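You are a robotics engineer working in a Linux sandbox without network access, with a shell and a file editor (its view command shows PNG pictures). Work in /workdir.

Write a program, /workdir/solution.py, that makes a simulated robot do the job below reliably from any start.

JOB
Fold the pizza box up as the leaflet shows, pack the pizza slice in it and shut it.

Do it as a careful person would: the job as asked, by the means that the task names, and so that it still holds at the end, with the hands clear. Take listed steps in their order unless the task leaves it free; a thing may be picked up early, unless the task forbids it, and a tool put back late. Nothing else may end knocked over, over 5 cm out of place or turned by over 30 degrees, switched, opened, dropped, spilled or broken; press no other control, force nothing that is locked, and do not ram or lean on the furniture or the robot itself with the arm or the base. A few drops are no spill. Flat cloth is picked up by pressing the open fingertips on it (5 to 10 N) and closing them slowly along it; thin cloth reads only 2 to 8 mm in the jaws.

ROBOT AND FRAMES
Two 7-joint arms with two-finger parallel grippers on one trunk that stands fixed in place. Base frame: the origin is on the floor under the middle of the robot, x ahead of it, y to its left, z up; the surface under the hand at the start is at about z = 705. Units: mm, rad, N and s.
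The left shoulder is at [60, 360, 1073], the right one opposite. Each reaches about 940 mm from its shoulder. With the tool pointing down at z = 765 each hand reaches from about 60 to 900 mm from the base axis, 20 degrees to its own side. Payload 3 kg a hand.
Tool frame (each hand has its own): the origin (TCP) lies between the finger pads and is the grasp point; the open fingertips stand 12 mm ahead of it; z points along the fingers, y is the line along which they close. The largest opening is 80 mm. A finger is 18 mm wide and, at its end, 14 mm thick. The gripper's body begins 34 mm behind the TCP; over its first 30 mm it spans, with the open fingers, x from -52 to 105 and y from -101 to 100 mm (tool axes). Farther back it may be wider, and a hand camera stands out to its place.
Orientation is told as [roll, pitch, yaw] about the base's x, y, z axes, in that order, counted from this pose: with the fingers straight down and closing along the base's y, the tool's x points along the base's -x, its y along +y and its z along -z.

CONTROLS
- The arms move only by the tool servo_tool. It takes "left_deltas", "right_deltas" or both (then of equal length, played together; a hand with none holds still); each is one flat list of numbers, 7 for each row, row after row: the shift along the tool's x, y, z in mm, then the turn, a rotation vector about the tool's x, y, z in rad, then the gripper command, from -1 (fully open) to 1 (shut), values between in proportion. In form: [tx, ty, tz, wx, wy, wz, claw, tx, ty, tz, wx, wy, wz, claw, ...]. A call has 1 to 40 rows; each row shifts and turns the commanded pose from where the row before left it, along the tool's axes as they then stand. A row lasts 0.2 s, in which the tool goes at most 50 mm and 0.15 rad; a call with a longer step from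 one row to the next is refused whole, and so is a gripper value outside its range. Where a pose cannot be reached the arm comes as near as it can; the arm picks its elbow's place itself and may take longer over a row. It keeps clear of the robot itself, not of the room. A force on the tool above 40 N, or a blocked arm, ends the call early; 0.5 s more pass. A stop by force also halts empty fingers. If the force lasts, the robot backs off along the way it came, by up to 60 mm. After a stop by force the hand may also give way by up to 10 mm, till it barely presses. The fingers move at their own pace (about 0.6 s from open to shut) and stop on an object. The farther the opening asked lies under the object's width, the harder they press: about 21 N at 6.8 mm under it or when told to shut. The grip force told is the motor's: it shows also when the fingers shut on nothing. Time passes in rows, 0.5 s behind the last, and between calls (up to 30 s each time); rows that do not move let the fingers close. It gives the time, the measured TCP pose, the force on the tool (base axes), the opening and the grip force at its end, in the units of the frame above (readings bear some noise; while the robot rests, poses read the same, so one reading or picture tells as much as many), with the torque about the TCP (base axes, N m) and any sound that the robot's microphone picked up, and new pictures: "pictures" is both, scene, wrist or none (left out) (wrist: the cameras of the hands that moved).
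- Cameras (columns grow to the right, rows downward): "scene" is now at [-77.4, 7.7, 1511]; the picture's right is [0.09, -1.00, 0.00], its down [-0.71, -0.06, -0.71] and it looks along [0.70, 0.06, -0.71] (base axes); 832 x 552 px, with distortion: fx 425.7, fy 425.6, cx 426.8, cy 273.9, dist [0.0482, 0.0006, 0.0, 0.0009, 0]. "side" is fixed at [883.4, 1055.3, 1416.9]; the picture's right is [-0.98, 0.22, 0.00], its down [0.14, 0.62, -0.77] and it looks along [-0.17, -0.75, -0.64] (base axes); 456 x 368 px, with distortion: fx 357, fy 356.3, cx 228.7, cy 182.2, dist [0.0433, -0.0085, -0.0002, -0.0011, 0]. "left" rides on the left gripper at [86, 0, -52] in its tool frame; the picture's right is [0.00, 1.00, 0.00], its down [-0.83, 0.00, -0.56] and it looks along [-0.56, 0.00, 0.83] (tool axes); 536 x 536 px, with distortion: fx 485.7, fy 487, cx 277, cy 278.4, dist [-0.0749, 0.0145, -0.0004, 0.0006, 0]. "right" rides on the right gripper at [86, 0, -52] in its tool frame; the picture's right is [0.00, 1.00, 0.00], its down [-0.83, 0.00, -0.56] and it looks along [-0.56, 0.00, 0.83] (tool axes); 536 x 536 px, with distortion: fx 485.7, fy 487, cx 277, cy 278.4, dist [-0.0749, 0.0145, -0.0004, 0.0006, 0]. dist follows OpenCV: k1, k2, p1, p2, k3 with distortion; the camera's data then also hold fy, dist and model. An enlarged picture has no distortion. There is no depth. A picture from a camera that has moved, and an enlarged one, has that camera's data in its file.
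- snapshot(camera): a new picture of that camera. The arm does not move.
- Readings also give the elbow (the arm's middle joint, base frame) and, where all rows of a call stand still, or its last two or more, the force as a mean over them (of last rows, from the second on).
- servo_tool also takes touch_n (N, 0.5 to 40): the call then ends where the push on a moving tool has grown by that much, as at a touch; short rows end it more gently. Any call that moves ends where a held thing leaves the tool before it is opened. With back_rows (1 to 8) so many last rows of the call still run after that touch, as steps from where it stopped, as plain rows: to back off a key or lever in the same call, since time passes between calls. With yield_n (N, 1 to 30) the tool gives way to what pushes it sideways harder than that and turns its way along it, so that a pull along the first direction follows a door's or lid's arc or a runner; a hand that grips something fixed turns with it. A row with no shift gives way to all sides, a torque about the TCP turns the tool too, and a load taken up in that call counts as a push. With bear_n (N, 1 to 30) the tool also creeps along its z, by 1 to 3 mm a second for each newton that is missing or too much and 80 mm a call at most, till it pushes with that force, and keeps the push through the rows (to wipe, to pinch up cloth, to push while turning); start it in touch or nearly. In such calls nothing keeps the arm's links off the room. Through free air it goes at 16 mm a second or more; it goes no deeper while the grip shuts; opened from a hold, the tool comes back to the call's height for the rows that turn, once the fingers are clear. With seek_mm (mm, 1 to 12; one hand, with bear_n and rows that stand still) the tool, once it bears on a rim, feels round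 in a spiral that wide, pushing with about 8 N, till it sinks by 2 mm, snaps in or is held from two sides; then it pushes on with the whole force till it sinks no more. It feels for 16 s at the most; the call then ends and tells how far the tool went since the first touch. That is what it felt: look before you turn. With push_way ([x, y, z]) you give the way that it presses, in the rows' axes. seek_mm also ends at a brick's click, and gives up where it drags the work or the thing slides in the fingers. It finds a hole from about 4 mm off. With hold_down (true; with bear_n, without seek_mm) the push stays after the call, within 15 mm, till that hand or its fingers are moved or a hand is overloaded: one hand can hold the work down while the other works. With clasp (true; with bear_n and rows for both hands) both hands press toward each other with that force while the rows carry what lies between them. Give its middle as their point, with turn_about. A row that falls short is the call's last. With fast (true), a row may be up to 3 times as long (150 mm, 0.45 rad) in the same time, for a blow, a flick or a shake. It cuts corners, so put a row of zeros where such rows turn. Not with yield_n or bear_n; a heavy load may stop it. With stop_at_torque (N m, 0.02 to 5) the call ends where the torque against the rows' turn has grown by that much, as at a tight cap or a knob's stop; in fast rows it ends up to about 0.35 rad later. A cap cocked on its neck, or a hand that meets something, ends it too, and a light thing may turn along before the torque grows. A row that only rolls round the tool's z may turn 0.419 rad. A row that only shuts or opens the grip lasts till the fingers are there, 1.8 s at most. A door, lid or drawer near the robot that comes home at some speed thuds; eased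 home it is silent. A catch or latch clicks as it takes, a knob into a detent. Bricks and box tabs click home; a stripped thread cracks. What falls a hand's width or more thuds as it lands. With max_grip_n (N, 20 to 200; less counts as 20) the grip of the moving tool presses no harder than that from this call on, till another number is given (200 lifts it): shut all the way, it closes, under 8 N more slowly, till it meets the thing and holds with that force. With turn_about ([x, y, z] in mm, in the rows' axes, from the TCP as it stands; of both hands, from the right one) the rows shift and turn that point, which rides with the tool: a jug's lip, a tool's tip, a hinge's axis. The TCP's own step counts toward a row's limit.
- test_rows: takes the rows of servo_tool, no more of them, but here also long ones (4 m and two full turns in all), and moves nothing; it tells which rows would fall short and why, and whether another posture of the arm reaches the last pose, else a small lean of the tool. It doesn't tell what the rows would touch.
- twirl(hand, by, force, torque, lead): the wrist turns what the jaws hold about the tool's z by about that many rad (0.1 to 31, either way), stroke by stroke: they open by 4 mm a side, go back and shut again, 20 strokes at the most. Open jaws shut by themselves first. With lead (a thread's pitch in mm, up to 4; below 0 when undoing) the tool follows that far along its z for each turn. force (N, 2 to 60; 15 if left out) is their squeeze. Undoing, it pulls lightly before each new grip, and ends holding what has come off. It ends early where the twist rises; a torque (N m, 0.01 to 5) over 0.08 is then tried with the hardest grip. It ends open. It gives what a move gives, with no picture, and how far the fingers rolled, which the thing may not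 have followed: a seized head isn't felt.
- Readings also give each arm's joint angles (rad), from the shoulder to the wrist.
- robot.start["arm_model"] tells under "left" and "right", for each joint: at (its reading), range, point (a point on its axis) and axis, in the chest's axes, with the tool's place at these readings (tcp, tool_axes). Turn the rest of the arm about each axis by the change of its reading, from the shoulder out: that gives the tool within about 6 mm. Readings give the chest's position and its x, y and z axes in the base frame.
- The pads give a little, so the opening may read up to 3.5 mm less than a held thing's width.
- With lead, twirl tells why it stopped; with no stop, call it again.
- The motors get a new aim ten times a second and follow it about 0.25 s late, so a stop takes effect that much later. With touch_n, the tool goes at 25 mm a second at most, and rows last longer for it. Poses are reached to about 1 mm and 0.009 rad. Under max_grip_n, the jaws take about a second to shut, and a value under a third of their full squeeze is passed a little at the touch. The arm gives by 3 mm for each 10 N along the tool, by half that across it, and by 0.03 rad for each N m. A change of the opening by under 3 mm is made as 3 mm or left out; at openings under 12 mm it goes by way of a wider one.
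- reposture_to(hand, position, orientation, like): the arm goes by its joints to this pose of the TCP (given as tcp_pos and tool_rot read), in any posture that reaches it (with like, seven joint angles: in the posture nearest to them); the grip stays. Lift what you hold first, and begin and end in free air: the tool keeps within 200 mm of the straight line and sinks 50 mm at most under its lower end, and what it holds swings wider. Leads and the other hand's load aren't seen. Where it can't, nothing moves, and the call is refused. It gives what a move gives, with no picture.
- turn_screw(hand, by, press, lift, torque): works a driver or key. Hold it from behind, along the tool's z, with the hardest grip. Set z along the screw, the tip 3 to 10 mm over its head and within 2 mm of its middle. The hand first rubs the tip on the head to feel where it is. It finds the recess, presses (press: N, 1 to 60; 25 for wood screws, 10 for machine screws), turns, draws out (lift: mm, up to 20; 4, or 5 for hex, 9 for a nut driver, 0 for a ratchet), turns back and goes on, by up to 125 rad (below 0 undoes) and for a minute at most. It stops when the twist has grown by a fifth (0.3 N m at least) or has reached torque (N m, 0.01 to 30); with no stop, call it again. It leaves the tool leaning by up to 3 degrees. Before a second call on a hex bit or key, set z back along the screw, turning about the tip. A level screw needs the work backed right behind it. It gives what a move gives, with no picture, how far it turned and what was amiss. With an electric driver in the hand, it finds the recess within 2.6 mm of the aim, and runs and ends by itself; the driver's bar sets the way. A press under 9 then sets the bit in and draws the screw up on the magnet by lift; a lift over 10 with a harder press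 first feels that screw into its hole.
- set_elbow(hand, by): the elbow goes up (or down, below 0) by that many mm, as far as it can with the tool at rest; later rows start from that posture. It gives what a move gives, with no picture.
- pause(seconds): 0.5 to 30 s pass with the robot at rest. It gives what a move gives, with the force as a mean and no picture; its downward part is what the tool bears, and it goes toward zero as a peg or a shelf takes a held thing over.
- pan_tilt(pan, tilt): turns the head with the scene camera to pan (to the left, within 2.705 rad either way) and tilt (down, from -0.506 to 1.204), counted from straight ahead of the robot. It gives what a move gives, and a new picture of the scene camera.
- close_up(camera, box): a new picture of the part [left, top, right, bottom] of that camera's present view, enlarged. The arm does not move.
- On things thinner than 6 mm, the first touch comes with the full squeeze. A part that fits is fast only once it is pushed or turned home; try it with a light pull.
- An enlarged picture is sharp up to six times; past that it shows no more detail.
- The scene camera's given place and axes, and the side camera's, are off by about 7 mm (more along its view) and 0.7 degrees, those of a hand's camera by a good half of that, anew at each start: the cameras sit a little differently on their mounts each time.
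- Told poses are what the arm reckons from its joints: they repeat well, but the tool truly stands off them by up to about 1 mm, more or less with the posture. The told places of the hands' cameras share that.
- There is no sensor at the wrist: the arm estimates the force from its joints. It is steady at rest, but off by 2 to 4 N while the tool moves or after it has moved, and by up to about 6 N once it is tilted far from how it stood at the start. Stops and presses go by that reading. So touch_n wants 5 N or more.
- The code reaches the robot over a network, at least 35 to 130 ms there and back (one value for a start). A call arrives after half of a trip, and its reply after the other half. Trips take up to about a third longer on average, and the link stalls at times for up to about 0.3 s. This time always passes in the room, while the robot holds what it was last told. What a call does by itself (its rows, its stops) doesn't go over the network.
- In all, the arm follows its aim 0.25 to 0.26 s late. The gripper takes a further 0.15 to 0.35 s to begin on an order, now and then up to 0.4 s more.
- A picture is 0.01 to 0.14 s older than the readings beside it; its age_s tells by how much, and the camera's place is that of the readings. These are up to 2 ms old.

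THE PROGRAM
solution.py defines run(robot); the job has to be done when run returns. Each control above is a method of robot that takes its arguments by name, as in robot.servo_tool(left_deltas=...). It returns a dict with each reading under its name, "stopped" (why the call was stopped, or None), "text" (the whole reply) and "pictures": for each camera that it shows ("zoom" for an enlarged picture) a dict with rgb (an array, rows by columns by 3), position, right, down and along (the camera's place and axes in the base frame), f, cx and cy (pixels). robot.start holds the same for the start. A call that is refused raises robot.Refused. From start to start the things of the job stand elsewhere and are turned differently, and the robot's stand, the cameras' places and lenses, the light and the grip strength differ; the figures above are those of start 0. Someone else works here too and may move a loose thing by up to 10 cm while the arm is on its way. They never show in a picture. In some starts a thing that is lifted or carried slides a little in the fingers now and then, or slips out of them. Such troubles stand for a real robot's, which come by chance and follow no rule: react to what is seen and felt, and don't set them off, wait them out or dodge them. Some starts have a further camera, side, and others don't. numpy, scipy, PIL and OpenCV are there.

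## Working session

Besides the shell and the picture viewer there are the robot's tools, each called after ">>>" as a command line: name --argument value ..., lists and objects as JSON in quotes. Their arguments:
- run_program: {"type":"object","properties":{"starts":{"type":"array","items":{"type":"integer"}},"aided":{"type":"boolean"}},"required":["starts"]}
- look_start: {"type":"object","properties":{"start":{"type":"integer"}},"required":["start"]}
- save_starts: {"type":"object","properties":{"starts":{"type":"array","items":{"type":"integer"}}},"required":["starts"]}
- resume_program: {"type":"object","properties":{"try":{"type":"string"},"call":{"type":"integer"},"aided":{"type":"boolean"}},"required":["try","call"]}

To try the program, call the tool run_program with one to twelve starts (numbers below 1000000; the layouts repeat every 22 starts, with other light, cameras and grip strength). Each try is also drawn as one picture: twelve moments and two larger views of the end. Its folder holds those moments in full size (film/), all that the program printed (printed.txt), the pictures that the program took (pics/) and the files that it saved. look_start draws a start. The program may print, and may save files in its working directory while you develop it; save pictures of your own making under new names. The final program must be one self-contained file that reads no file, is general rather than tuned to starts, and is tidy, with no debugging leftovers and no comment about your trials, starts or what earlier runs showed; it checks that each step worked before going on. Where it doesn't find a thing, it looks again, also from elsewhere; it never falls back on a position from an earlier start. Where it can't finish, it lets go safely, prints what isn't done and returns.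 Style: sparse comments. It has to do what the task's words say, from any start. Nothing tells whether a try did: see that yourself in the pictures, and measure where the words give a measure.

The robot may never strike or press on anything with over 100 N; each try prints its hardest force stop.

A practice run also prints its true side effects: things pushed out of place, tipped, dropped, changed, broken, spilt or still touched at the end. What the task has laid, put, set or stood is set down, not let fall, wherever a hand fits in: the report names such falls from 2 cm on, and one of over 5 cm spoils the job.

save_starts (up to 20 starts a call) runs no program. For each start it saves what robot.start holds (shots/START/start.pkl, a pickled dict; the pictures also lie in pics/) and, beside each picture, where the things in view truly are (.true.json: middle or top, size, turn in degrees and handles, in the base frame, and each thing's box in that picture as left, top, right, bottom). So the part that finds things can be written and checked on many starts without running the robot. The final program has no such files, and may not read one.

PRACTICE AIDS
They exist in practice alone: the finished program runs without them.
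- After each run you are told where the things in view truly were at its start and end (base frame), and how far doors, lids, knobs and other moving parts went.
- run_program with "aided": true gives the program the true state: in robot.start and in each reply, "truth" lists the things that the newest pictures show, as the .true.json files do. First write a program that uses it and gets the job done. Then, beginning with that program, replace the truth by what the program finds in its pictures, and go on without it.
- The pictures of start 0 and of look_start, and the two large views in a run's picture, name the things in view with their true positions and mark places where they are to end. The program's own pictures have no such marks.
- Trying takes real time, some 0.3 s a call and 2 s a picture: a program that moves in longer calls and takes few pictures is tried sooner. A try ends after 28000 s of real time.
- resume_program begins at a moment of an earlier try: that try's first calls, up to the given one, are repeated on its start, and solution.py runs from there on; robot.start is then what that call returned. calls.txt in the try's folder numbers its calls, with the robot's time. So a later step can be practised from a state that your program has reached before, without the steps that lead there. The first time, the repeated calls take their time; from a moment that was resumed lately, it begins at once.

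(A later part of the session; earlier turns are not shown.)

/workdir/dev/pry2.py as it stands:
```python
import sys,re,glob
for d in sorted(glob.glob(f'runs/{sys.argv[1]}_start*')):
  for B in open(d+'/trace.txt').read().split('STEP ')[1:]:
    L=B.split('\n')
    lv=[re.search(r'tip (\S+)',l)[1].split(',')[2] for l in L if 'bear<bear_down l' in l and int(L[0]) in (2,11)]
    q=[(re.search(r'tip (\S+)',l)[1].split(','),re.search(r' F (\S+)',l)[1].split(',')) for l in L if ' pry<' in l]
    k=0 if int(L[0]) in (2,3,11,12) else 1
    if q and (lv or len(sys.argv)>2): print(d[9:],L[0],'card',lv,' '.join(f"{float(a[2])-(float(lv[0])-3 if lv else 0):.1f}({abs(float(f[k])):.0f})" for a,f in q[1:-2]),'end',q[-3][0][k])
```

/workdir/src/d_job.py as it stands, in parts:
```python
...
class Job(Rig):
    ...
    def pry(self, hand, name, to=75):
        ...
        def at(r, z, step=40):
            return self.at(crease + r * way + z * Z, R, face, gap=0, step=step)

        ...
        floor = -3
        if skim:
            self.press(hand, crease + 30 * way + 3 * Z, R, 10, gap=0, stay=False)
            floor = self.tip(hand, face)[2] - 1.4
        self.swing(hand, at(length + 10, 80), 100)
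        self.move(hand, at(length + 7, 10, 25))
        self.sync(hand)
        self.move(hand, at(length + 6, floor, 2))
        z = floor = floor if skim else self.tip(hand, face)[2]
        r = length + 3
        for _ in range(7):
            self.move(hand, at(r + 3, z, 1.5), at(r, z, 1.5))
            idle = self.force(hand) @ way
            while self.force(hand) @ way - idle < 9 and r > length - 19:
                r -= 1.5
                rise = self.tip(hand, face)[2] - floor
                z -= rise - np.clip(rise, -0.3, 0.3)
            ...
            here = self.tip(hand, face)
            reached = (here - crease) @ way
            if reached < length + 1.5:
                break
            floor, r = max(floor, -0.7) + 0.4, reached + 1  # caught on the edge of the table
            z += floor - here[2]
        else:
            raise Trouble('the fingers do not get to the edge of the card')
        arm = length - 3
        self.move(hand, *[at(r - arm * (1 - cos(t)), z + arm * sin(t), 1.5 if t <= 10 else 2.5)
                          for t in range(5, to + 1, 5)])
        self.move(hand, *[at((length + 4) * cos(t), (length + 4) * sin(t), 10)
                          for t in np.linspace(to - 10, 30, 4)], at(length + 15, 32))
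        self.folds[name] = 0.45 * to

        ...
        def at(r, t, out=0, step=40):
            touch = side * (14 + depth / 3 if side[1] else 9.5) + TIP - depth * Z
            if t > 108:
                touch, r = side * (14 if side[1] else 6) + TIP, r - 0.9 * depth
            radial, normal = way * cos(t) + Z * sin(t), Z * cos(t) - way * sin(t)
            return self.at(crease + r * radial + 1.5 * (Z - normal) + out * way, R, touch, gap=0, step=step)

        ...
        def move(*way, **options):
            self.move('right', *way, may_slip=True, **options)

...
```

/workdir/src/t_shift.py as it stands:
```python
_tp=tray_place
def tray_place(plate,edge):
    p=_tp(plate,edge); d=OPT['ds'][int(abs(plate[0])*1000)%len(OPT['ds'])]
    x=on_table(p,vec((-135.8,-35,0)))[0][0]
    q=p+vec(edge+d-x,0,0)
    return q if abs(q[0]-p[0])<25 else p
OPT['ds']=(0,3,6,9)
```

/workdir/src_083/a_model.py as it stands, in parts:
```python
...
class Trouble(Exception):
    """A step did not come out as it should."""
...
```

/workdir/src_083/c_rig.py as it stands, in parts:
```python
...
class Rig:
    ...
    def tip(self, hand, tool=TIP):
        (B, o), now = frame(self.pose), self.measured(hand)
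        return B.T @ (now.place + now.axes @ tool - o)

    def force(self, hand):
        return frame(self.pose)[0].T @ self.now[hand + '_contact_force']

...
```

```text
truly, parts that move: pizza box left back ear turns from 90 (shut) to 0 (open) degrees: 0 at the start, -28 to 0 on the way, -12.5 at the end; pizza box left lid wing turns from 90 (shut) to 0 (open) degrees: 0 at the start, 0 to 0 on the way, 0 at the end; pizza box left side turns from 90 (shut) to 0 (open) degrees: -0 at the start, -0 to 148.5 on the way, 87.6 at the end; pizza box back wall turns from 90 (shut) to 0 (open) degrees: -0 at the start, -0.1 to -0 on the way, -0 at the end; pizza box lid turns from 90 (shut) to 0 (open) degrees: 0 at the start, 0 to 0.1 on the way, -0 at the end; pizza box lid flap turns from 90 (shut) to 0 (open) degrees: 0 at the start, 0 to 0 on the way, 0 at the end; pizza box left front ear turns from 90 (shut) to 0 (open) degrees: -0 at the start, -27.8 to -0 on the way, -12.4 at the end; pizza box right lid wing turns from 90 (shut) to 0 (open) degrees: 0 at the start, 0 to 0 on the way, 0 at the end
[0] edge 371 plate [ 582. -234.] [590.0, -232.0, 714.0] [1] cal 0.2,0.2,-0.2 at [518. 182.   1.] W(0.1,0.8,-0.2) [2] near=34/33 (-0.5,0.9,-0.0 q0.9)  (-0.3,1.3,-0.2 q0.9) The box is folded, packed and shut.

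start 210: the program ran to its end; ended at 168 s after 84 calls; force stops 0; side effects: slice box inner is still touched; picture: runs/087_start210/film.png
truly, at the start (base frame, mm): pizza box middle [601.0, 223.0, 706.0], turned 26.0 degrees; pizza slice middle [560.0, -74.0, 726.0], turned -89.0 degrees; pizza box inside top [601.0, 225.0, 708.0], turned 26.0 degrees; pizza plate middle [565.0, -74.0, 714.0], turned -89.0 degrees; pizza box left lid wing middle [428.0, 368.0, 706.0], turned to 0.0 degrees (shut 90.0, open 0.0); pizza box left back ear middle [463.0, 268.0, 706.0], turned to 0.0 degrees (shut 90.0, open 0.0); pizza box left front ear middle [549.0, 87.0, 706.0], turned to -0.0 degrees (shut 90.0, open 0.0); pizza box lid middle [514.0, 406.0, 706.0], turned to 0.0 degrees (shut 90.0, open 0.0); pizza box back wall middle [557.0, 317.0, 706.0], turned to -0.0 degrees (shut 90.0, open 0.0); pizza box left side middle [506.0, 177.0, 706.0], turned to -0.0 degrees (shut 90.0, open 0.0); pizza box lid flap middle [474.0, 490.0, 706.0], turned to 0.0 degrees (shut 90.0, open 0.0); pizza box right lid wing middle [598.0, 449.0, 706.0], turned to 0.0 degrees (shut 90.0, open 0.0); pizza box inner wall middle [675.0, 71.0, 706.0], turned to -0.0 degrees (shut 90.0, open 0.0); pizza box right back ear middle [654.0, 359.0, 706.0], turned to 0.0 degrees (shut 90.0, open 0.0); pizza box wall top middle [660.0, 100.0, 706.0], turned to -0.0 degrees (shut 90.0, open 0.0); pizza box front wall middle [646.0, 130.0, 706.0], turned to -0.0 degrees (shut 90.0, open 0.0)
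truly, at the end (base frame, mm): pizza box middle [540.0, 244.0, 707.0], turned -12.0 degrees; pizza slice middle [560.0, -74.0, 726.0], turned -89.0 degrees; pizza box inside top [540.0, 245.0, 708.0], turned -12.0 degrees; pizza box inner wall middle [504.0, 78.0, 706.0], turned to 0.2 degrees (shut 90.0, open 0.0); pizza box wall top middle [511.0, 110.0, 706.0], turned to -0.2 degrees (shut 90.0, open 0.0); pizza box front wall middle [518.0, 142.0, 707.0], turned to -0.0 degrees (shut 90.0, open 0.0); pizza box left front ear middle [437.0, 164.0, 736.0], turned to -10.6 degrees (shut 90.0, open 0.0); pizza box right front ear middle [622.0, 123.0, 707.0], turned to 1.1 degrees (shut 90.0, open 0.0); pizza plate middle [565.0, -74.0, 714.0], turned -89.0 degrees; pizza box left side middle [464.0, 260.0, 736.0], turned to 86.9 degrees (shut 90.0, open 0.0); pizza box right side middle [644.0, 221.0, 707.0], turned to 0.0 degrees (shut 90.0, open 0.0); pump tray middle [686.0, 70.0, 558.0], turned 0.0 degrees; pizza box back wall middle [562.0, 345.0, 707.0], turned to 0.0 degrees (shut 90.0, open 0.0); pizza box lid middle [583.0, 441.0, 707.0], turned to -0.0 degrees (shut 90.0, open 0.0); pizza box left back ear middle [480.0, 359.0, 736.0], turned to -10.7 degrees (shut 90.0, open 0.0); pizza box lid flap middle [603.0, 533.0, 707.0], turned to 0.0 degrees (shut 90.0, open 0.0)
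truly, parts that move: pizza box left lid wing turns from 90 (shut) to 0 (open) degrees: 0 at the start, 0 to 0.1 on the way, 0 at the end; pizza box left back ear turns from 90 (shut) to 0 (open) degrees: 0 at the start, -25.8 to 0 on the way, -10.7 at the end; pizza box left front ear turns from 90 (shut) to 0 (open) degrees: -0 at the start, -25.5 to -0 on the way, -10.6 at the end; pizza box lid turns from 90 (shut) to 0 (open) degrees: 0 at the start, 0 to 0 on the way, -0 at the end; pizza box back wall turns from 90 (shut) to 0 (open) degrees: -0 at the start, -0 to -0 on the way, 0 at the end; pizza box left side turns from 90 (shut) to 0 (open) degrees: -0 at the start, -0 to 147.3 on the way, 86.9 at the end; pizza box lid flap turns from 90 (shut) to 0 (open) degrees: 0 at the start, 0 to 0 on the way, 0 at the end; pizza box right lid wing turns from 90 (shut) to 0 (open) degrees: 0 at the start, 0 to 0.1 on the way, 0.1 at the end
[0] edge 387 plate [564. -73.] [565.0, -74.0, 714.0] [1] cal -0.3,1.0,0.1 at [535. 245. -11.] W(-0.5,1.1,0.0) [2] near=34/34 (-0.7,1.0,0.2 q1.0)  (-0.5,1.4,0.0 q1.0) The box is folded, packed and shut.

start 32: the program ran to its end; ended at 165 s after 85 calls; force stops 0; side effects: slice box inner is still touched; picture: runs/087_start32/film.png
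truly, at the start (base frame, mm): pizza box middle [609.0, 229.0, 706.0], turned 5.0 degrees; pizza slice middle [569.0, -84.0, 726.0], turned -86.0 degrees; pizza box inside top [609.0, 230.0, 708.0], turned 5.0 degrees; coffee mill crank middle [740.0, -437.0, 903.0], turned to 0.0 degrees (shut 0.0, open 360.0); pizza plate middle [573.0, -84.0, 714.0], turned -86.0 degrees; pizza box left back ear middle [494.0, 318.0, 706.0], turned to 0.0 degrees (shut 90.0, open 0.0); pizza box left side middle [503.0, 219.0, 706.0], turned to -0.0 degrees (shut 90.0, open 0.0); pizza box left lid wing middle [496.0, 424.0, 706.0], turned to 0.0 degrees (shut 90.0, open 0.0); pizza box back wall middle [599.0, 332.0, 706.0], turned to -0.0 degrees (shut 90.0, open 0.0); coffee mill middle [740.0, -370.0, 788.0], turned -90.0 degrees; coffee mill drawer middle [718.0, -370.0, 737.0], slid to 0.0 (shut 0.0, open 75.0); pizza box lid middle [590.0, 430.0, 706.0], turned to 0.0 degrees (shut 90.0, open 0.0); pizza box left front ear middle [513.0, 119.0, 706.0], turned to -0.0 degrees (shut 90.0, open 0.0); pizza box inner wall middle [625.0, 60.0, 706.0], turned to -0.0 degrees (shut 90.0, open 0.0); pizza box right back ear middle [705.0, 338.0, 706.0], turned to 0.0 degrees (shut 90.0, open 0.0); pizza box lid flap middle [581.0, 523.0, 706.0], turned to 0.0 degrees (shut 90.0, open 0.0)
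truly, at the end (base frame, mm): pizza box middle [545.0, 237.0, 707.0], turned -10.0 degrees; pizza slice middle [569.0, -84.0, 726.0], turned -86.0 degrees; pizza box inside top [545.0, 239.0, 708.0], turned -10.0 degrees; pizza box inner wall middle [516.0, 71.0, 706.0], turned to 0.2 degrees (shut 90.0, open 0.0); pizza box wall top middle [522.0, 103.0, 706.0], turned to -0.2 degrees (shut 90.0, open 0.0); pizza box front wall middle [528.0, 135.0, 707.0], turned to -0.0 degrees (shut 90.0, open 0.0); pizza box left front ear middle [445.0, 154.0, 736.0], turned to -12.4 degrees (shut 90.0, open 0.0); pizza box right front ear middle [633.0, 121.0, 707.0], turned to 1.0 degrees (shut 90.0, open 0.0); pizza plate middle [573.0, -84.0, 714.0], turned -86.0 degrees; pizza box left side middle [469.0, 251.0, 736.0], turned to 87.6 degrees (shut 90.0, open 0.0); pizza box right side middle [650.0, 219.0, 707.0], turned to 0.0 degrees (shut 90.0, open 0.0); pizza box back wall middle [563.0, 340.0, 707.0], turned to -0.0 degrees (shut 90.0, open 0.0); pizza box lid middle [580.0, 437.0, 707.0], turned to -0.0 degrees (shut 90.0, open 0.0); pizza box left back ear middle [479.0, 350.0, 736.0], turned to -12.4 degrees (shut 90.0, open 0.0); pizza box lid flap middle [596.0, 529.0, 707.0], turned to 0.0 degrees (shut 90.0, open 0.0); puzzle upright middle [611.0, 142.0, 458.0], turned 0.0 degrees
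truly, parts that move: coffee mill crank turns from 0 (shut) to 360 (open) degrees: 0 at the start, 0 to 0 on the way, 0 at the end; pizza box left back ear turns from 90 (shut) to 0 (open) degrees: 0 at the start, -27.9 to 0 on the way, -12.4 at the end; pizza box left side turns from 90 (shut) to 0 (open) degrees: -0 at the start, -0 to 148.4 on the way, 87.6 at the end; pizza box left lid wing turns from 90 (shut) to 0 (open) degrees: 0 at the start, 0 to 0.1 on the way, 0 at the end; pizza box back wall turns from 90 (shut) to 0 (open) degrees: -0 at the start, -0 to -0 on the way, -0 at the end; coffee mill drawer slides from 0 (shut) to 75 (open) mm: 0 at the start, 0 to 0 on the way, 0 at the end; pizza box lid turns from 90 (shut) to 0 (open) degrees: 0 at the start, 0 to 0 on the way, -0 at the end; pizza box left front ear turns from 90 (shut) to 0 (open) degrees: -0 at the start, -27.8 to -0 on the way, -12.4 at the end
[0] edge 379 plate [570. -84.] [573.0, -84.0, 714.0] [1] cal 0.3,0.7,0.3 at [537. 239.  -8.] W(-0.6,0.9,0.0) [2] near=34/34 (-1.5,1.2,0.1 q1.0)  (-1.1,1.0,-0.1 q1.0) The box is folded, packed and shut.

start 30: the program ran to its end; ended at 192 s after 107 calls; force stops 0; side effects: slice box inner is still touched; picture: runs/087_start30/film.png
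truly, at the start (base frame, mm): pizza box middle [630.0, 131.0, 706.0], turned 10.0 degrees; pizza slice middle [586.0, -232.0, 726.0], turned -85.0 degrees; pizza box inside top [630.0, 133.0, 708.0], turned 10.0 degrees; pizza plate middle [590.0, -232.0, 714.0], turned -85.0 degrees; pizza box back wall middle [612.0, 234.0, 706.0], turned to -0.0 degrees (shut 90.0, open 0.0); pizza box lid middle [595.0, 331.0, 706.0], turned to 0.0 degrees (shut 90.0, open 0.0); pizza box left back ear middle [508.0, 212.0, 706.0], turned to 0.0 degrees (shut 90.0, open 0.0); pizza box right back ear middle [717.0, 248.0, 706.0], turned to 0.0 degrees (shut 90.0, open 0.0); pizza box left lid wing middle [502.0, 318.0, 706.0], turned to 0.0 degrees (shut 90.0, open 0.0); pizza box right lid wing middle [688.0, 350.0, 706.0], turned to 0.0 degrees (shut 90.0, open 0.0); pizza box left side middle [525.0, 113.0, 706.0], turned to -0.0 degrees (shut 90.0, open 0.0); pizza box right side middle [735.0, 150.0, 706.0], turned to -0.0 degrees (shut 90.0, open 0.0); pizza box inner wall middle [659.0, -35.0, 706.0], turned to -0.0 degrees (shut 90.0, open 0.0); pizza box lid flap middle [579.0, 423.0, 706.0], turned to 0.0 degrees (shut 90.0, open 0.0); pizza box wall top middle [654.0, -3.0, 706.0], turned to -0.0 degrees (shut 90.0, open 0.0); pizza box front wall middle [648.0, 29.0, 706.0], turned to -0.0 degrees (shut 90.0, open 0.0)
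truly, at the end (base frame, mm): pizza box middle [547.0, 183.0, 707.0], turned -2.0 degrees; pizza slice middle [586.0, -232.0, 726.0], turned -85.0 degrees; pizza box inside top [547.0, 184.0, 708.0], turned -2.0 degrees; pizza box inner wall middle [542.0, 13.0, 706.0], turned to 0.2 degrees (shut 90.0, open 0.0); pizza box wall top middle [543.0, 46.0, 706.0], turned to -0.2 degrees (shut 90.0, open 0.0); pizza box front wall middle [544.0, 79.0, 707.0], turned to -0.0 degrees (shut 90.0, open 0.0); pizza box left front ear middle [459.0, 86.0, 736.0], turned to -15.0 degrees (shut 90.0, open 0.0); pizza box right front ear middle [650.0, 79.0, 707.0], turned to 1.2 degrees (shut 90.0, open 0.0); pizza box left side middle [470.0, 185.0, 736.0], turned to 88.4 degrees (shut 90.0, open 0.0); pizza box right side middle [653.0, 179.0, 707.0], turned to 0.0 degrees (shut 90.0, open 0.0); pizza plate middle [590.0, -232.0, 714.0], turned -85.0 degrees; pizza box back wall middle [550.0, 286.0, 707.0], turned to -0.0 degrees (shut 90.0, open 0.0); pizza box lid middle [553.0, 385.0, 707.0], turned to -0.0 degrees (shut 90.0, open 0.0); pizza box left back ear middle [465.0, 284.0, 736.0], turned to -15.2 degrees (shut 90.0, open 0.0); pizza box lid flap middle [556.0, 478.0, 707.0], turned to 0.0 degrees (shut 90.0, open 0.0); pizza box right back ear middle [656.0, 279.0, 707.0], turned to 0.3 degrees (shut 90.0, open 0.0)
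truly, parts that move: pizza box back wall turns from 90 (shut) to 0 (open) degrees: -0 at the start, -0 to -0 on the way, -0 at the end; pizza box lid turns from 90 (shut) to 0 (open) degrees: 0 at the start, 0 to 0 on the way, -0 at the end; pizza box left back ear turns from 90 (shut) to 0 (open) degrees: 0 at the start, -34 to 0 on the way, -15.2 at the end; pizza box right back ear turns from 90 (shut) to 0 (open) degrees: 0 at the start, 0 to 0.3 on the way, 0.3 at the end; pizza box left lid wing turns from 90 (shut) to 0 (open) degrees: 0 at the start, 0 to 0 on the way, 0 at the end; pizza box right lid wing turns from 90 (shut) to 0 (open) degrees: 0 at the start, 0 to 0 on the way, 0 at the end; pizza box left side turns from 90 (shut) to 0 (open) degrees: -0 at the start, -0 to 150 on the way, 88.4 at the end; pizza box right side turns from 90 (shut) to 0 (open) degrees: -0 at the start, -0 to -0 on the way, 0 at the end
[0] edge 387 plate [ 595. -233.] [590.0, -232.0, 714.0] [1] cal 0.8,0.9,0.3 at [534. 184.   1.] W(0.8,0.7,0.3) [2] near=-0/0 (0.6,1.6,0.5 q1.0)   the panel has stayed at -0 degrees
near=-0/0 (0.4,1.4,0.2 q1.0) [2] near=34/34 (-0.5,1.9,0.7 q0.9)  (0.2,1.1,0.3 q0.9) The box is folded, packed and shut.

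start 36: the program ran to its end; ended at 132 s after 66 calls; force stops 0; side effects: slice box inner is still touched; picture: runs/087_start36/film.png
truly, at the start (base frame, mm): pizza box middle [577.0, 104.0, 706.0], turned 28.0 degrees; pizza slice middle [599.0, -220.0, 726.0], turned -93.0 degrees; pizza box inside top [577.0, 105.0, 708.0], turned 28.0 degrees; pizza plate middle [604.0, -220.0, 714.0], turned -93.0 degrees; pizza box right back ear middle [625.0, 242.0, 706.0], turned to 0.0 degrees (shut 90.0, open 0.0); pizza box back wall middle [529.0, 196.0, 706.0], turned to -0.0 degrees (shut 90.0, open 0.0); pizza box right lid wing middle [565.0, 330.0, 706.0], turned to 0.0 degrees (shut 90.0, open 0.0); pizza box left front ear middle [530.0, -34.0, 706.0], turned to -0.0 degrees (shut 90.0, open 0.0); pizza box lid middle [484.0, 283.0, 706.0], turned to 0.0 degrees (shut 90.0, open 0.0); pizza box right side middle [672.0, 153.0, 706.0], turned to -0.0 degrees (shut 90.0, open 0.0); pizza box inner wall middle [656.0, -46.0, 706.0], turned to -0.0 degrees (shut 90.0, open 0.0); pizza box left back ear middle [437.0, 143.0, 706.0], turned to 0.0 degrees (shut 90.0, open 0.0); pizza box wall top middle [641.0, -17.0, 706.0], turned to -0.0 degrees (shut 90.0, open 0.0); pizza box left lid wing middle [399.0, 242.0, 706.0], turned to 0.0 degrees (shut 90.0, open 0.0); pizza box lid flap middle [440.0, 366.0, 706.0], turned to -0.0 degrees (shut 90.0, open 0.0); pizza box front wall middle [626.0, 12.0, 706.0], turned to -0.0 degrees (shut 90.0, open 0.0)
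truly, at the end (base frame, mm): pizza box middle [534.0, 186.0, 707.0], turned 0.0 degrees; pizza box inside top [534.0, 187.0, 708.0], turned 0.0 degrees; pizza box inner wall middle [534.0, 16.0, 706.0], turned to 0.2 degrees (shut 90.0, open 0.0); pizza box wall top middle [534.0, 49.0, 706.0], turned to -0.2 degrees (shut 90.0, open 0.0); pizza box front wall middle [534.0, 82.0, 707.0], turned to -0.0 degrees (shut 90.0, open 0.0); pizza box left front ear middle [450.0, 86.0, 736.0], turned to -12.2 degrees (shut 90.0, open 0.0); pizza box right front ear middle [640.0, 86.0, 707.0], turned to 1.3 degrees (shut 90.0, open 0.0); pizza box left side middle [456.0, 185.0, 736.0], turned to 87.6 degrees (shut 90.0, open 0.0); pizza box right side middle [640.0, 186.0, 707.0], turned to 0.0 degrees (shut 90.0, open 0.0); pizza plate middle [604.0, -220.0, 714.0], turned -93.0 degrees; pizza box back wall middle [533.0, 289.0, 707.0], turned to -0.0 degrees (shut 90.0, open 0.0); pizza box lid middle [533.0, 388.0, 707.0], turned to -0.0 degrees (shut 90.0, open 0.0); pizza box left back ear middle [449.0, 285.0, 736.0], turned to -12.4 degrees (shut 90.0, open 0.0); pizza box lid flap middle [533.0, 482.0, 707.0], turned to 0.0 degrees (shut 90.0, open 0.0); pizza box right back ear middle [639.0, 286.0, 707.0], turned to 0.3 degrees (shut 90.0, open 0.0); pizza box left lid wing middle [439.0, 391.0, 707.0], turned to 0.0 degrees (shut 90.0, open 0.0)
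truly, parts that move: pizza box right back ear turns from 90 (shut) to 0 (open) degrees: 0 at the start, 0 to 0.3 on the way, 0.3 at the end; pizza box back wall turns from 90 (shut) to 0 (open) degrees: -0 at the start, -0 to -0 on the way, -0 at the end; pizza box right lid wing turns from 90 (shut) to 0 (open) degrees: 0 at the start, 0 to 0 on the way, 0 at the end; pizza box left front ear turns from 90 (shut) to 0 (open) degrees: -0 at the start, -27.8 to 0.1 on the way, -12.2 at the end; pizza box lid turns from 90 (shut) to 0 (open) degrees: 0 at the start, 0 to 0 on the way, -0 at the end; pizza box right side turns from 90 (shut) to 0 (open) degrees: -0 at the start, -0 to -0 on the way, 0 at the end; pizza box inner wall turns from 90 (shut) to 0 (open) degrees: -0 at the start, -0 to 0.2 on the way, 0.2 at the end; pizza box left back ear turns from 90 (shut) to 0 (open) degrees: 0 at the start, -27.9 to 0 on the way, -12.4 at the end
[0] edge 378 plate [ 601. -222.] [604.0, -220.0, 714.0] [1] cal 0.9,0.0,0.3 at [527. 185.   2.] W(0.3,0.6,0.2) [2] near=34/34 (-0.2,0.3,0.4 q1.0)  (0.1,0.4,0.0 q1.0) The box is folded, packed and shut.

start 37: the program ran to its end; ended at 142 s after 70 calls; force stops 0; side effects: slice box inner is still touched; picture: runs/087_start37/film.png
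truly, at the start (base frame, mm): pizza box middle [619.0, 116.0, 706.0], turned -6.0 degrees; pizza slice middle [610.0, -229.0, 726.0], turned -107.0 degrees; pizza box inside top [619.0, 118.0, 708.0], turned -6.0 degrees; pizza plate middle [614.0, -231.0, 714.0], turned -107.0 degrees; pizza box left back ear middle [524.0, 227.0, 706.0], turned to 0.0 degrees (shut 90.0, open 0.0); pizza box inner wall middle [600.0, -52.0, 706.0], turned to -0.0 degrees (shut 90.0, open 0.0); pizza box left side middle [513.0, 128.0, 706.0], turned to -0.0 degrees (shut 90.0, open 0.0); pizza box wall top middle [604.0, -20.0, 706.0], turned to -0.0 degrees (shut 90.0, open 0.0); pizza box back wall middle [630.0, 219.0, 706.0], turned to -0.0 degrees (shut 90.0, open 0.0); pizza box left lid wing middle [547.0, 331.0, 706.0], turned to 0.0 degrees (shut 90.0, open 0.0); pizza box front wall middle [607.0, 13.0, 706.0], turned to -0.0 degrees (shut 90.0, open 0.0); pizza box left front ear middle [502.0, 28.0, 706.0], turned to -0.0 degrees (shut 90.0, open 0.0); pizza box lid middle [640.0, 317.0, 706.0], turned to 0.0 degrees (shut 90.0, open 0.0); pizza box right front ear middle [713.0, 5.0, 706.0], turned to -0.0 degrees (shut 90.0, open 0.0); pizza box right back ear middle [735.0, 204.0, 706.0], turned to 0.0 degrees (shut 90.0, open 0.0); pizza box right side middle [724.0, 105.0, 706.0], turned to -0.0 degrees (shut 90.0, open 0.0)
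truly, at the end (base frame, mm): pizza box middle [529.0, 177.0, 707.0], turned 0.0 degrees; pizza slice middle [610.0, -229.0, 726.0], turned -107.0 degrees; pizza box inside top [529.0, 179.0, 708.0], turned 0.0 degrees; pizza box inner wall middle [529.0, 8.0, 706.0], turned to 0.2 degrees (shut 90.0, open 0.0); pizza box wall top middle [529.0, 40.0, 706.0], turned to -0.2 degrees (shut 90.0, open 0.0); pizza box front wall middle [529.0, 73.0, 707.0], turned to -0.0 degrees (shut 90.0, open 0.0); pizza box left front ear middle [445.0, 78.0, 736.0], turned to -13.0 degrees (shut 90.0, open 0.0); pizza box right front ear middle [635.0, 76.0, 707.0], turned to 0.9 degrees (shut 90.0, open 0.0); pizza box left side middle [452.0, 177.0, 736.0], turned to 87.9 degrees (shut 90.0, open 0.0); pizza box right side middle [635.0, 177.0, 707.0], turned to 0.0 degrees (shut 90.0, open 0.0); pizza plate middle [614.0, -231.0, 714.0], turned -107.0 degrees; pizza box back wall middle [529.0, 281.0, 707.0], turned to -0.0 degrees (shut 90.0, open 0.0); pizza box lid middle [530.0, 379.0, 707.0], turned to -0.0 degrees (shut 90.0, open 0.0); pizza box left back ear middle [445.0, 276.0, 736.0], turned to -13.2 degrees (shut 90.0, open 0.0); pizza box lid flap middle [530.0, 473.0, 707.0], turned to 0.0 degrees (shut 90.0, open 0.0); pizza box right back ear middle [635.0, 277.0, 707.0], turned to 0.3 degrees (shut 90.0, open 0.0)
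truly, parts that move: pizza box left back ear turns from 90 (shut) to 0 (open) degrees: 0 at the start, -29.6 to 0 on the way, -13.2 at the end; pizza box inner wall turns from 90 (shut) to 0 (open) degrees: -0 at the start, -0 to 0.2 on the way, 0.2 at the end; pizza box left side turns from 90 (shut) to 0 (open) degrees: -0 at the start, -0 to 148.9 on the way, 87.9 at the end; pizza box wall top turns from 90 (shut) to 0 (open) degrees: -0 at the start, -0.2 to 0.1 on the way, -0.2 at the end; pizza box back wall turns from 90 (shut) to 0 (open) degrees: -0 at the start, -0 to -0 on the way, -0 at the end; pizza box left lid wing turns from 90 (shut) to 0 (open) degrees: 0 at the start, 0 to 0.1 on the way, 0.1 at the end; pizza box front wall turns from 90 (shut) to 0 (open) degrees: -0 at the start, -0 to -0 on the way, -0 at the end; pizza box left front ear turns from 90 (shut) to 0 (open) degrees: -0 at the start, -29.2 to 0.1 on the way, -13 at the end
[0] edge 384 plate [ 615. -228.] [614.0, -231.0, 714.0] [1] cal -0.1,0.0,-0.0 at [523. 177.   1.] W(-0.3,0.2,-0.1) [2] near=34/35 (-1.0,0.2,0.0 q1.0)  (-0.9,0.4,-0.2 q1.0) The box is folded, packed and shut.

start 34: the program ran to its end; ended at 133 s after 66 calls; force stops 0; side effects: slice box inner is still touched; picture: runs/087_start34/film.png
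truly, at the start (base frame, mm): pizza box middle [601.0, 223.0, 706.0], turned 26.0 degrees; pizza slice middle [560.0, -74.0, 726.0], turned -89.0 degrees; pizza box inside top [601.0, 225.0, 708.0], turned 26.0 degrees; pizza box left back ear middle [463.0, 268.0, 706.0], turned to 0.0 degrees (shut 90.0, open 0.0); pizza box left lid wing middle [428.0, 368.0, 706.0], turned to 0.0 degrees (shut 90.0, open 0.0); pizza box back wall middle [557.0, 317.0, 706.0], turned to -0.0 degrees (shut 90.0, open 0.0); pizza box left side middle [506.0, 177.0, 706.0], turned to -0.0 degrees (shut 90.0, open 0.0); pizza plate middle [565.0, -74.0, 714.0], turned -89.0 degrees; pizza box lid middle [514.0, 406.0, 706.0], turned to 0.0 degrees (shut 90.0, open 0.0); pizza box left front ear middle [549.0, 87.0, 706.0], turned to -0.0 degrees (shut 90.0, open 0.0); pizza box lid flap middle [474.0, 490.0, 706.0], turned to 0.0 degrees (shut 90.0, open 0.0); pizza box right back ear middle [654.0, 359.0, 706.0], turned to 0.0 degrees (shut 90.0, open 0.0); pizza box right lid wing middle [598.0, 449.0, 706.0], turned to 0.0 degrees (shut 90.0, open 0.0); pizza box front wall middle [646.0, 130.0, 706.0], turned to -0.0 degrees (shut 90.0, open 0.0); pizza box right side middle [697.0, 269.0, 706.0], turned to -0.0 degrees (shut 90.0, open 0.0); pizza box inner wall middle [675.0, 71.0, 706.0], turned to -0.0 degrees (shut 90.0, open 0.0)
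truly, at the end (base frame, mm): pizza box middle [545.0, 249.0, 707.0], turned -8.0 degrees; pizza slice middle [560.0, -74.0, 726.0], turned -89.0 degrees; pizza box inside top [546.0, 251.0, 708.0], turned -8.0 degrees; pizza box inner wall middle [521.0, 82.0, 706.0], turned to 0.2 degrees (shut 90.0, open 0.0); pizza box wall top middle [525.0, 114.0, 706.0], turned to -0.2 degrees (shut 90.0, open 0.0); pizza box front wall middle [530.0, 146.0, 707.0], turned to -0.0 degrees (shut 90.0, open 0.0); pizza box left front ear middle [448.0, 163.0, 736.0], turned to -12.2 degrees (shut 90.0, open 0.0); pizza box right front ear middle [636.0, 134.0, 707.0], turned to 1.3 degrees (shut 90.0, open 0.0); pizza plate middle [565.0, -74.0, 714.0], turned -89.0 degrees; pizza box left side middle [469.0, 260.0, 736.0], turned to 87.6 degrees (shut 90.0, open 0.0); pizza box right side middle [650.0, 233.0, 707.0], turned to 0.0 degrees (shut 90.0, open 0.0); pizza box back wall middle [561.0, 352.0, 707.0], turned to -0.0 degrees (shut 90.0, open 0.0); pizza box lid middle [575.0, 449.0, 707.0], turned to -0.0 degrees (shut 90.0, open 0.0); pizza box left back ear middle [477.0, 360.0, 736.0], turned to -12.3 degrees (shut 90.0, open 0.0); pizza box lid flap middle [589.0, 542.0, 707.0], turned to 0.0 degrees (shut 90.0, open 0.0); pizza box right back ear middle [665.0, 333.0, 707.0], turned to 0.1 degrees (shut 90.0, open 0.0)
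truly, parts that move: pizza box left back ear turns from 90 (shut) to 0 (open) degrees: 0 at the start, -27.9 to 0 on the way, -12.3 at the end; pizza box left lid wing turns from 90 (shut) to 0 (open) degrees: 0 at the start, 0 to 0 on the way, 0 at the end; pizza box back wall turns from 90 (shut) to 0 (open) degrees: -0 at the start, -0 to -0 on the way, -0 at the end; pizza box left side turns from 90 (shut) to 0 (open) degrees: -0 at the start, -0 to 148.4 on the way, 87.6 at the end; pizza box lid turns from 90 (shut) to 0 (open) degrees: 0 at the start, 0 to 0 on the way, -0 at the end; pizza box left front ear turns from 90 (shut) to 0 (open) degrees: -0 at the start, -27.8 to -0 on the way, -12.2 at the end; pizza box lid flap turns from 90 (shut) to 0 (open) degrees: 0 at the start, 0 to 0 on the way, 0 at the end; pizza box right back ear turns from 90 (shut) to 0 (open) degrees: 0 at the start, 0 to 0.1 on the way, 0.1 at the end
[0] edge 384 plate [567. -69.] [565.0, -74.0, 714.0] [1] cal -0.6,0.7,-0.4 at [536. 251.  -7.] W(-1.7,1.4,-0.7) [2] near=34/35 (-2.0,1.4,-0.4 q1.0)  (-1.6,1.4,-0.7 q1.0) The box is folded, packed and shut.

start 120: the program ran to its end; ended at 144 s after 71 calls; force stops 0; side effects: slice box inner is still touched; picture: runs/087_start120/film.png
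truly, at the start (base frame, mm): pizza box middle [609.0, 229.0, 706.0], turned 5.0 degrees; pizza slice middle [569.0, -84.0, 726.0], turned -86.0 degrees; pizza box inside top [609.0, 230.0, 708.0], turned 5.0 degrees; pizza box left lid wing middle [496.0, 424.0, 706.0], turned to 0.0 degrees (shut 90.0, open 0.0); pizza box left back ear middle [494.0, 318.0, 706.0], turned to 0.0 degrees (shut 90.0, open 0.0); pizza box lid middle [590.0, 430.0, 706.0], turned to 0.0 degrees (shut 90.0, open 0.0); pizza box back wall middle [599.0, 332.0, 706.0], turned to -0.0 degrees (shut 90.0, open 0.0); pizza box lid flap middle [581.0, 523.0, 706.0], turned to 0.0 degrees (shut 90.0, open 0.0); pizza box left side middle [503.0, 219.0, 706.0], turned to -0.0 degrees (shut 90.0, open 0.0); pizza plate middle [573.0, -84.0, 714.0], turned -86.0 degrees; pizza box right lid wing middle [683.0, 442.0, 706.0], turned to 0.0 degrees (shut 90.0, open 0.0); pizza box left front ear middle [513.0, 119.0, 706.0], turned to -0.0 degrees (shut 90.0, open 0.0); pizza box right back ear middle [705.0, 338.0, 706.0], turned to 0.0 degrees (shut 90.0, open 0.0); pizza box inner wall middle [625.0, 60.0, 706.0], turned to -0.0 degrees (shut 90.0, open 0.0); pizza box wall top middle [622.0, 92.0, 706.0], turned to -0.0 degrees (shut 90.0, open 0.0); pizza box front wall middle [619.0, 125.0, 706.0], turned to -0.0 degrees (shut 90.0, open 0.0)
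truly, at the end (base frame, mm): pizza box middle [543.0, 226.0, 707.0], turned -10.0 degrees; pizza slice middle [569.0, -84.0, 726.0], turned -86.0 degrees; pizza box inside top [543.0, 228.0, 708.0], turned -10.0 degrees; pizza box inner wall middle [513.0, 60.0, 706.0], turned to 0.2 degrees (shut 90.0, open 0.0); pizza box wall top middle [519.0, 92.0, 706.0], turned to -0.2 degrees (shut 90.0, open 0.0); pizza box front wall middle [524.0, 124.0, 707.0], turned to -0.0 degrees (shut 90.0, open 0.0); pizza box left front ear middle [442.0, 143.0, 736.0], turned to -12.6 degrees (shut 90.0, open 0.0); pizza box right front ear middle [629.0, 109.0, 707.0], turned to 0.7 degrees (shut 90.0, open 0.0); pizza plate middle [573.0, -84.0, 714.0], turned -86.0 degrees; pizza box left side middle [466.0, 240.0, 736.0], turned to 87.8 degrees (shut 90.0, open 0.0); pizza box right side middle [647.0, 208.0, 707.0], turned to 0.0 degrees (shut 90.0, open 0.0); pizza box back wall middle [561.0, 329.0, 707.0], turned to -0.0 degrees (shut 90.0, open 0.0); pizza box lid middle [578.0, 425.0, 707.0], turned to -0.0 degrees (shut 90.0, open 0.0); pizza box left back ear middle [477.0, 339.0, 736.0], turned to -12.8 degrees (shut 90.0, open 0.0); pizza box lid flap middle [595.0, 518.0, 707.0], turned to 0.0 degrees (shut 90.0, open 0.0); pizza box right back ear middle [664.0, 306.0, 707.0], turned to 0.3 degrees (shut 90.0, open 0.0)
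truly, parts that move: pizza box left lid wing turns from 90 (shut) to 0 (open) degrees: 0 at the start, 0 to 0 on the way, 0 at the end; pizza box left back ear turns from 90 (shut) to 0 (open) degrees: 0 at the start, -28.8 to 0 on the way, -12.8 at the end; pizza box lid turns from 90 (shut) to 0 (open) degrees: 0 at the start, 0 to 0.1 on the way, -0 at the end; pizza box back wall turns from 90 (shut) to 0 (open) degrees: -0 at the start, -0.2 to -0 on the way, -0 at the end; pizza box lid flap turns from 90 (shut) to 0 (open) degrees: 0 at the start, 0 to 0 on the way, 0 at the end; pizza box left side turns from 90 (shut) to 0 (open) degrees: -0 at the start, -0 to 148.7 on the way, 87.8 at the end; pizza box right lid wing turns from 90 (shut) to 0 (open) degrees: 0 at the start, 0 to 0 on the way, 0 at the end; pizza box left front ear turns from 90 (shut) to 0 (open) degrees: -0 at the start, -28.4 to -0 on the way, -12.6 at the end
[0] edge 388 plate [574. -90.] [573.0, -84.0, 714.0] [1] cal 0.4,0.4,0.1 at [536. 227.  -9.] W(0.1,1.0,0.0) [2] near=34/35 (-0.7,1.6,0.3 q1.0)  (-0.6,1.6,-0.2 q1.0) The box is folded, packed and shut.
```

```bash
cd /workdir; src/mk; python3 dev/pry2.py 087; dev/tr 087_start30 2 3 | grep -v "go<\|free_h" | head -22
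```

```text
start120 2 card ['3.5'] 2.0(1) 1.5(3) 2.4(2) 1.5(1) 1.5(3) 1.6(6) 1.5(6) 1.4(9) 1.5(10) 1.5(12) end -142.9
start210 2 card ['4.2'] 1.9(0) 1.9(1) 1.8(1) 2.3(1) 1.8(1) 1.8(4) 1.8(6) 1.9(8) 1.7(10) 1.6(11) end -144.0
start234 2 card ['3.4'] 1.8(1) 1.4(0) 1.5(1) 1.7(0) 1.9(1) 1.4(1) 1.2(3) 1.4(4) 1.1(5) 1.0(8) 1.5(8) 1.3(8) 1.1(9) 1.1(10) end -139.1
start252 2 card ['2.3'] 1.9(1) 2.7(1) 1.5(1) 0.8(1) 1.5(1) 1.7(0) 1.7(2) 1.7(4) 2.0(6) 1.7(8) 1.9(7) 2.9(6) 2.8(6) 2.4(8) end -138.2
start252 2 card ['1.8'] 1.6(0) 1.6(0) 1.5(0) 1.6(3) 1.4(0) 1.4(2) 1.5(3) 1.7(5) 1.4(7) 1.5(8) 1.5(11) end -142.7
start30 2 card ['3.9'] 1.7(2) 2.0(0) 1.2(1) 1.9(2) 2.0(0) 2.0(2) 1.8(4) 1.9(6) 1.8(6) 1.8(6) 1.9(8) 3.4(1) 3.0(4) 2.6(8) 2.1(10) end -137.1
start30 2 card ['3.7'] 2.5(1) 1.9(0) 2.3(0) 1.6(0) 1.9(2) 2.1(4) 1.8(5) 1.8(6) 1.8(6) 1.8(7) 1.8(8) 1.7(10) end -141.6
start32 2 card ['3.4'] 1.9(0) 1.7(1) 2.0(1) 2.0(0) 1.5(2) 1.5(4) 1.7(6) 1.6(8) 1.4(8) 1.4(10) 1.5(10) end -142.6
start34 2 card ['3.8'] 1.4(1) 1.1(1) 2.0(1) 1.3(1) 2.0(1) 1.2(1) 1.6(1) 1.6(3) 1.5(4) 1.5(6) 1.4(6) 1.4(7) 1.3(9) end -140.0
start36 2 card ['3.8'] 1.6(0) 1.3(1) 1.6(2) 2.1(2) 1.6(4) 1.6(6) 1.3(6) 1.1(8) 1.2(10) end -144.8
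start37 2 card ['3.7'] 1.4(0) 1.9(1) 1.2(1) 1.6(0) 1.8(2) 1.9(5) 1.6(6) 1.7(7) 1.6(9) end -143.8
start8 2 card ['3.4'] 1.2(0) 1.7(0) 1.3(0) 1.5(0) 1.7(2) 1.9(3) 2.0(4) 1.7(8) 1.9(9) 1.8(10) end -143.8
STEP 2
42 78.3 press<pry l tip -106.6,-34.7,5.9 F 1.5,0.3,-1.5 g 0.0 34.9N 
43 80.5 bear<bear_down l tip -106.6,-34.9,3.9 F -3.3,2.7,10.8 g 0.0 34.5N 
47 85.6 pry<stand_up l tip -157.3,-35.2,11.0 F -0.2,-1.3,-0.3 g 0.0 35.1N 
48 87.2 pry<stand_up l tip -155.5,-35.4,2.6 F 1.5,-1.2,0.0 g 0.0 34.5N 
49 88.4 pry<stand_up l tip -152.7,-35.3,2.9 F -0.2,-0.8,1.1 g 0.0 35.2N 
50 89.2 pry<stand_up l tip -151.1,-35.2,2.1 F 0.9,-0.3,0.9 g 0.0 34.4N 
51 90.2 pry<stand_up l tip -149.4,-35.2,2.8 F 1.5,-1.1,0.7 g 0.0 34.7N 
52 91.0 pry<stand_up l tip -149.1,-35.1,2.9 F 0.1,-1.2,0.5 g 0.0 35.0N 
53 91.8 pry<stand_up l tip -148.1,-34.9,2.9 F -2.0,-0.5,0.7 g 0.0 34.4N 
54 92.5 pry<stand_up l tip -147.1,-35.0,2.7 F -4.0,2.3,0.6 g 0.0 34.9N 
55 93.4 pry<stand_up l tip -146.1,-34.6,2.8 F -5.5,2.5,0.9 g 0.0 35.0N 
56 94.2 pry<stand_up l tip -144.5,-34.3,2.7 F -5.7,3.2,1.1 g 0.0 34.7N 
57 95.0 pry<stand_up l tip -144.0,-34.1,2.7 F -6.3,3.4,1.0 g 0.0 34.3N 
58 95.8 pry<stand_up l tip -142.7,-34.0,2.8 F -7.7,4.1,1.7 g 0.0 34.8N 
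59 96.6 pry<stand_up l tip -138.1,-35.5,4.3 F -1.4,1.2,6.6 g 0.0 34.4N 
60 97.6 pry<stand_up l tip -138.1,-35.5,3.9 F -4.1,1.5,9.5 g 0.0 34.3N 
61 98.6 pry<stand_up l tip -137.3,-35.8,3.5 F -8.1,1.6,11.0 g 0.0 34.7N 
62 99.5 pry<stand_up l tip -137.1,-35.9,3.0 F -10.1,2.5,13.3 g 0.0 35.0N 
63 106.9 pry<stand_up l tip -91.3,-35.3,53.6 F 0.4,-0.0,-0.5 g 0.0 34.7N 
64 109.5 pry<stand_up l tip -164.4,-35.2,32.3 F 2.0,-0.0,-2.6 g 0.0 35.2N 
66  snap view<view 
```

```bash
cd /workdir; python3 - <<'E'
p='src/d_job.py'; s=open(p).read()
old=s[s.index("        z = floor = floor if skim"):s.index("        arm = length - 3\n")]
new='''        r, floor = length + 3, floor if skim else self.tip(hand, face)[2]
        for _ in range(7):
            z = floor
            self.move(hand, at(r + 3, z, 1.5), at(r, z, 1.5))
            idle = self.force(hand) @ way
            while (push := self.force(hand) @ way - idle) < 9 and r > length - 19:
                r -= 1.5
                rise = self.tip(hand, face)[2] - floor + (1 if skim and push > 2.5 else 0)  # at the card, go lower
                z -= rise - np.clip(rise, -0.3, 0.3)
                self.move(hand, at(r, z, 1.5))
            reached = (self.tip(hand, face) - crease) @ way
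            if reached < length + 1.5:
                break
            r, floor = reached + 1, max(floor, -0.7) + 0.4  # caught on the edge of the table
        else:
            raise Trouble('the fingers do not get to the edge of the card')
'''
s=s.replace(old,new); open(p,'w').write(s)
E
(cat src/dbg.py src/t_shift.py; echo "OPT.update(fix=False,trace=(),last=2,ds=(-3,0,2,4,7))") > src/t.py; src/mk t
```

```text
(no output)
```

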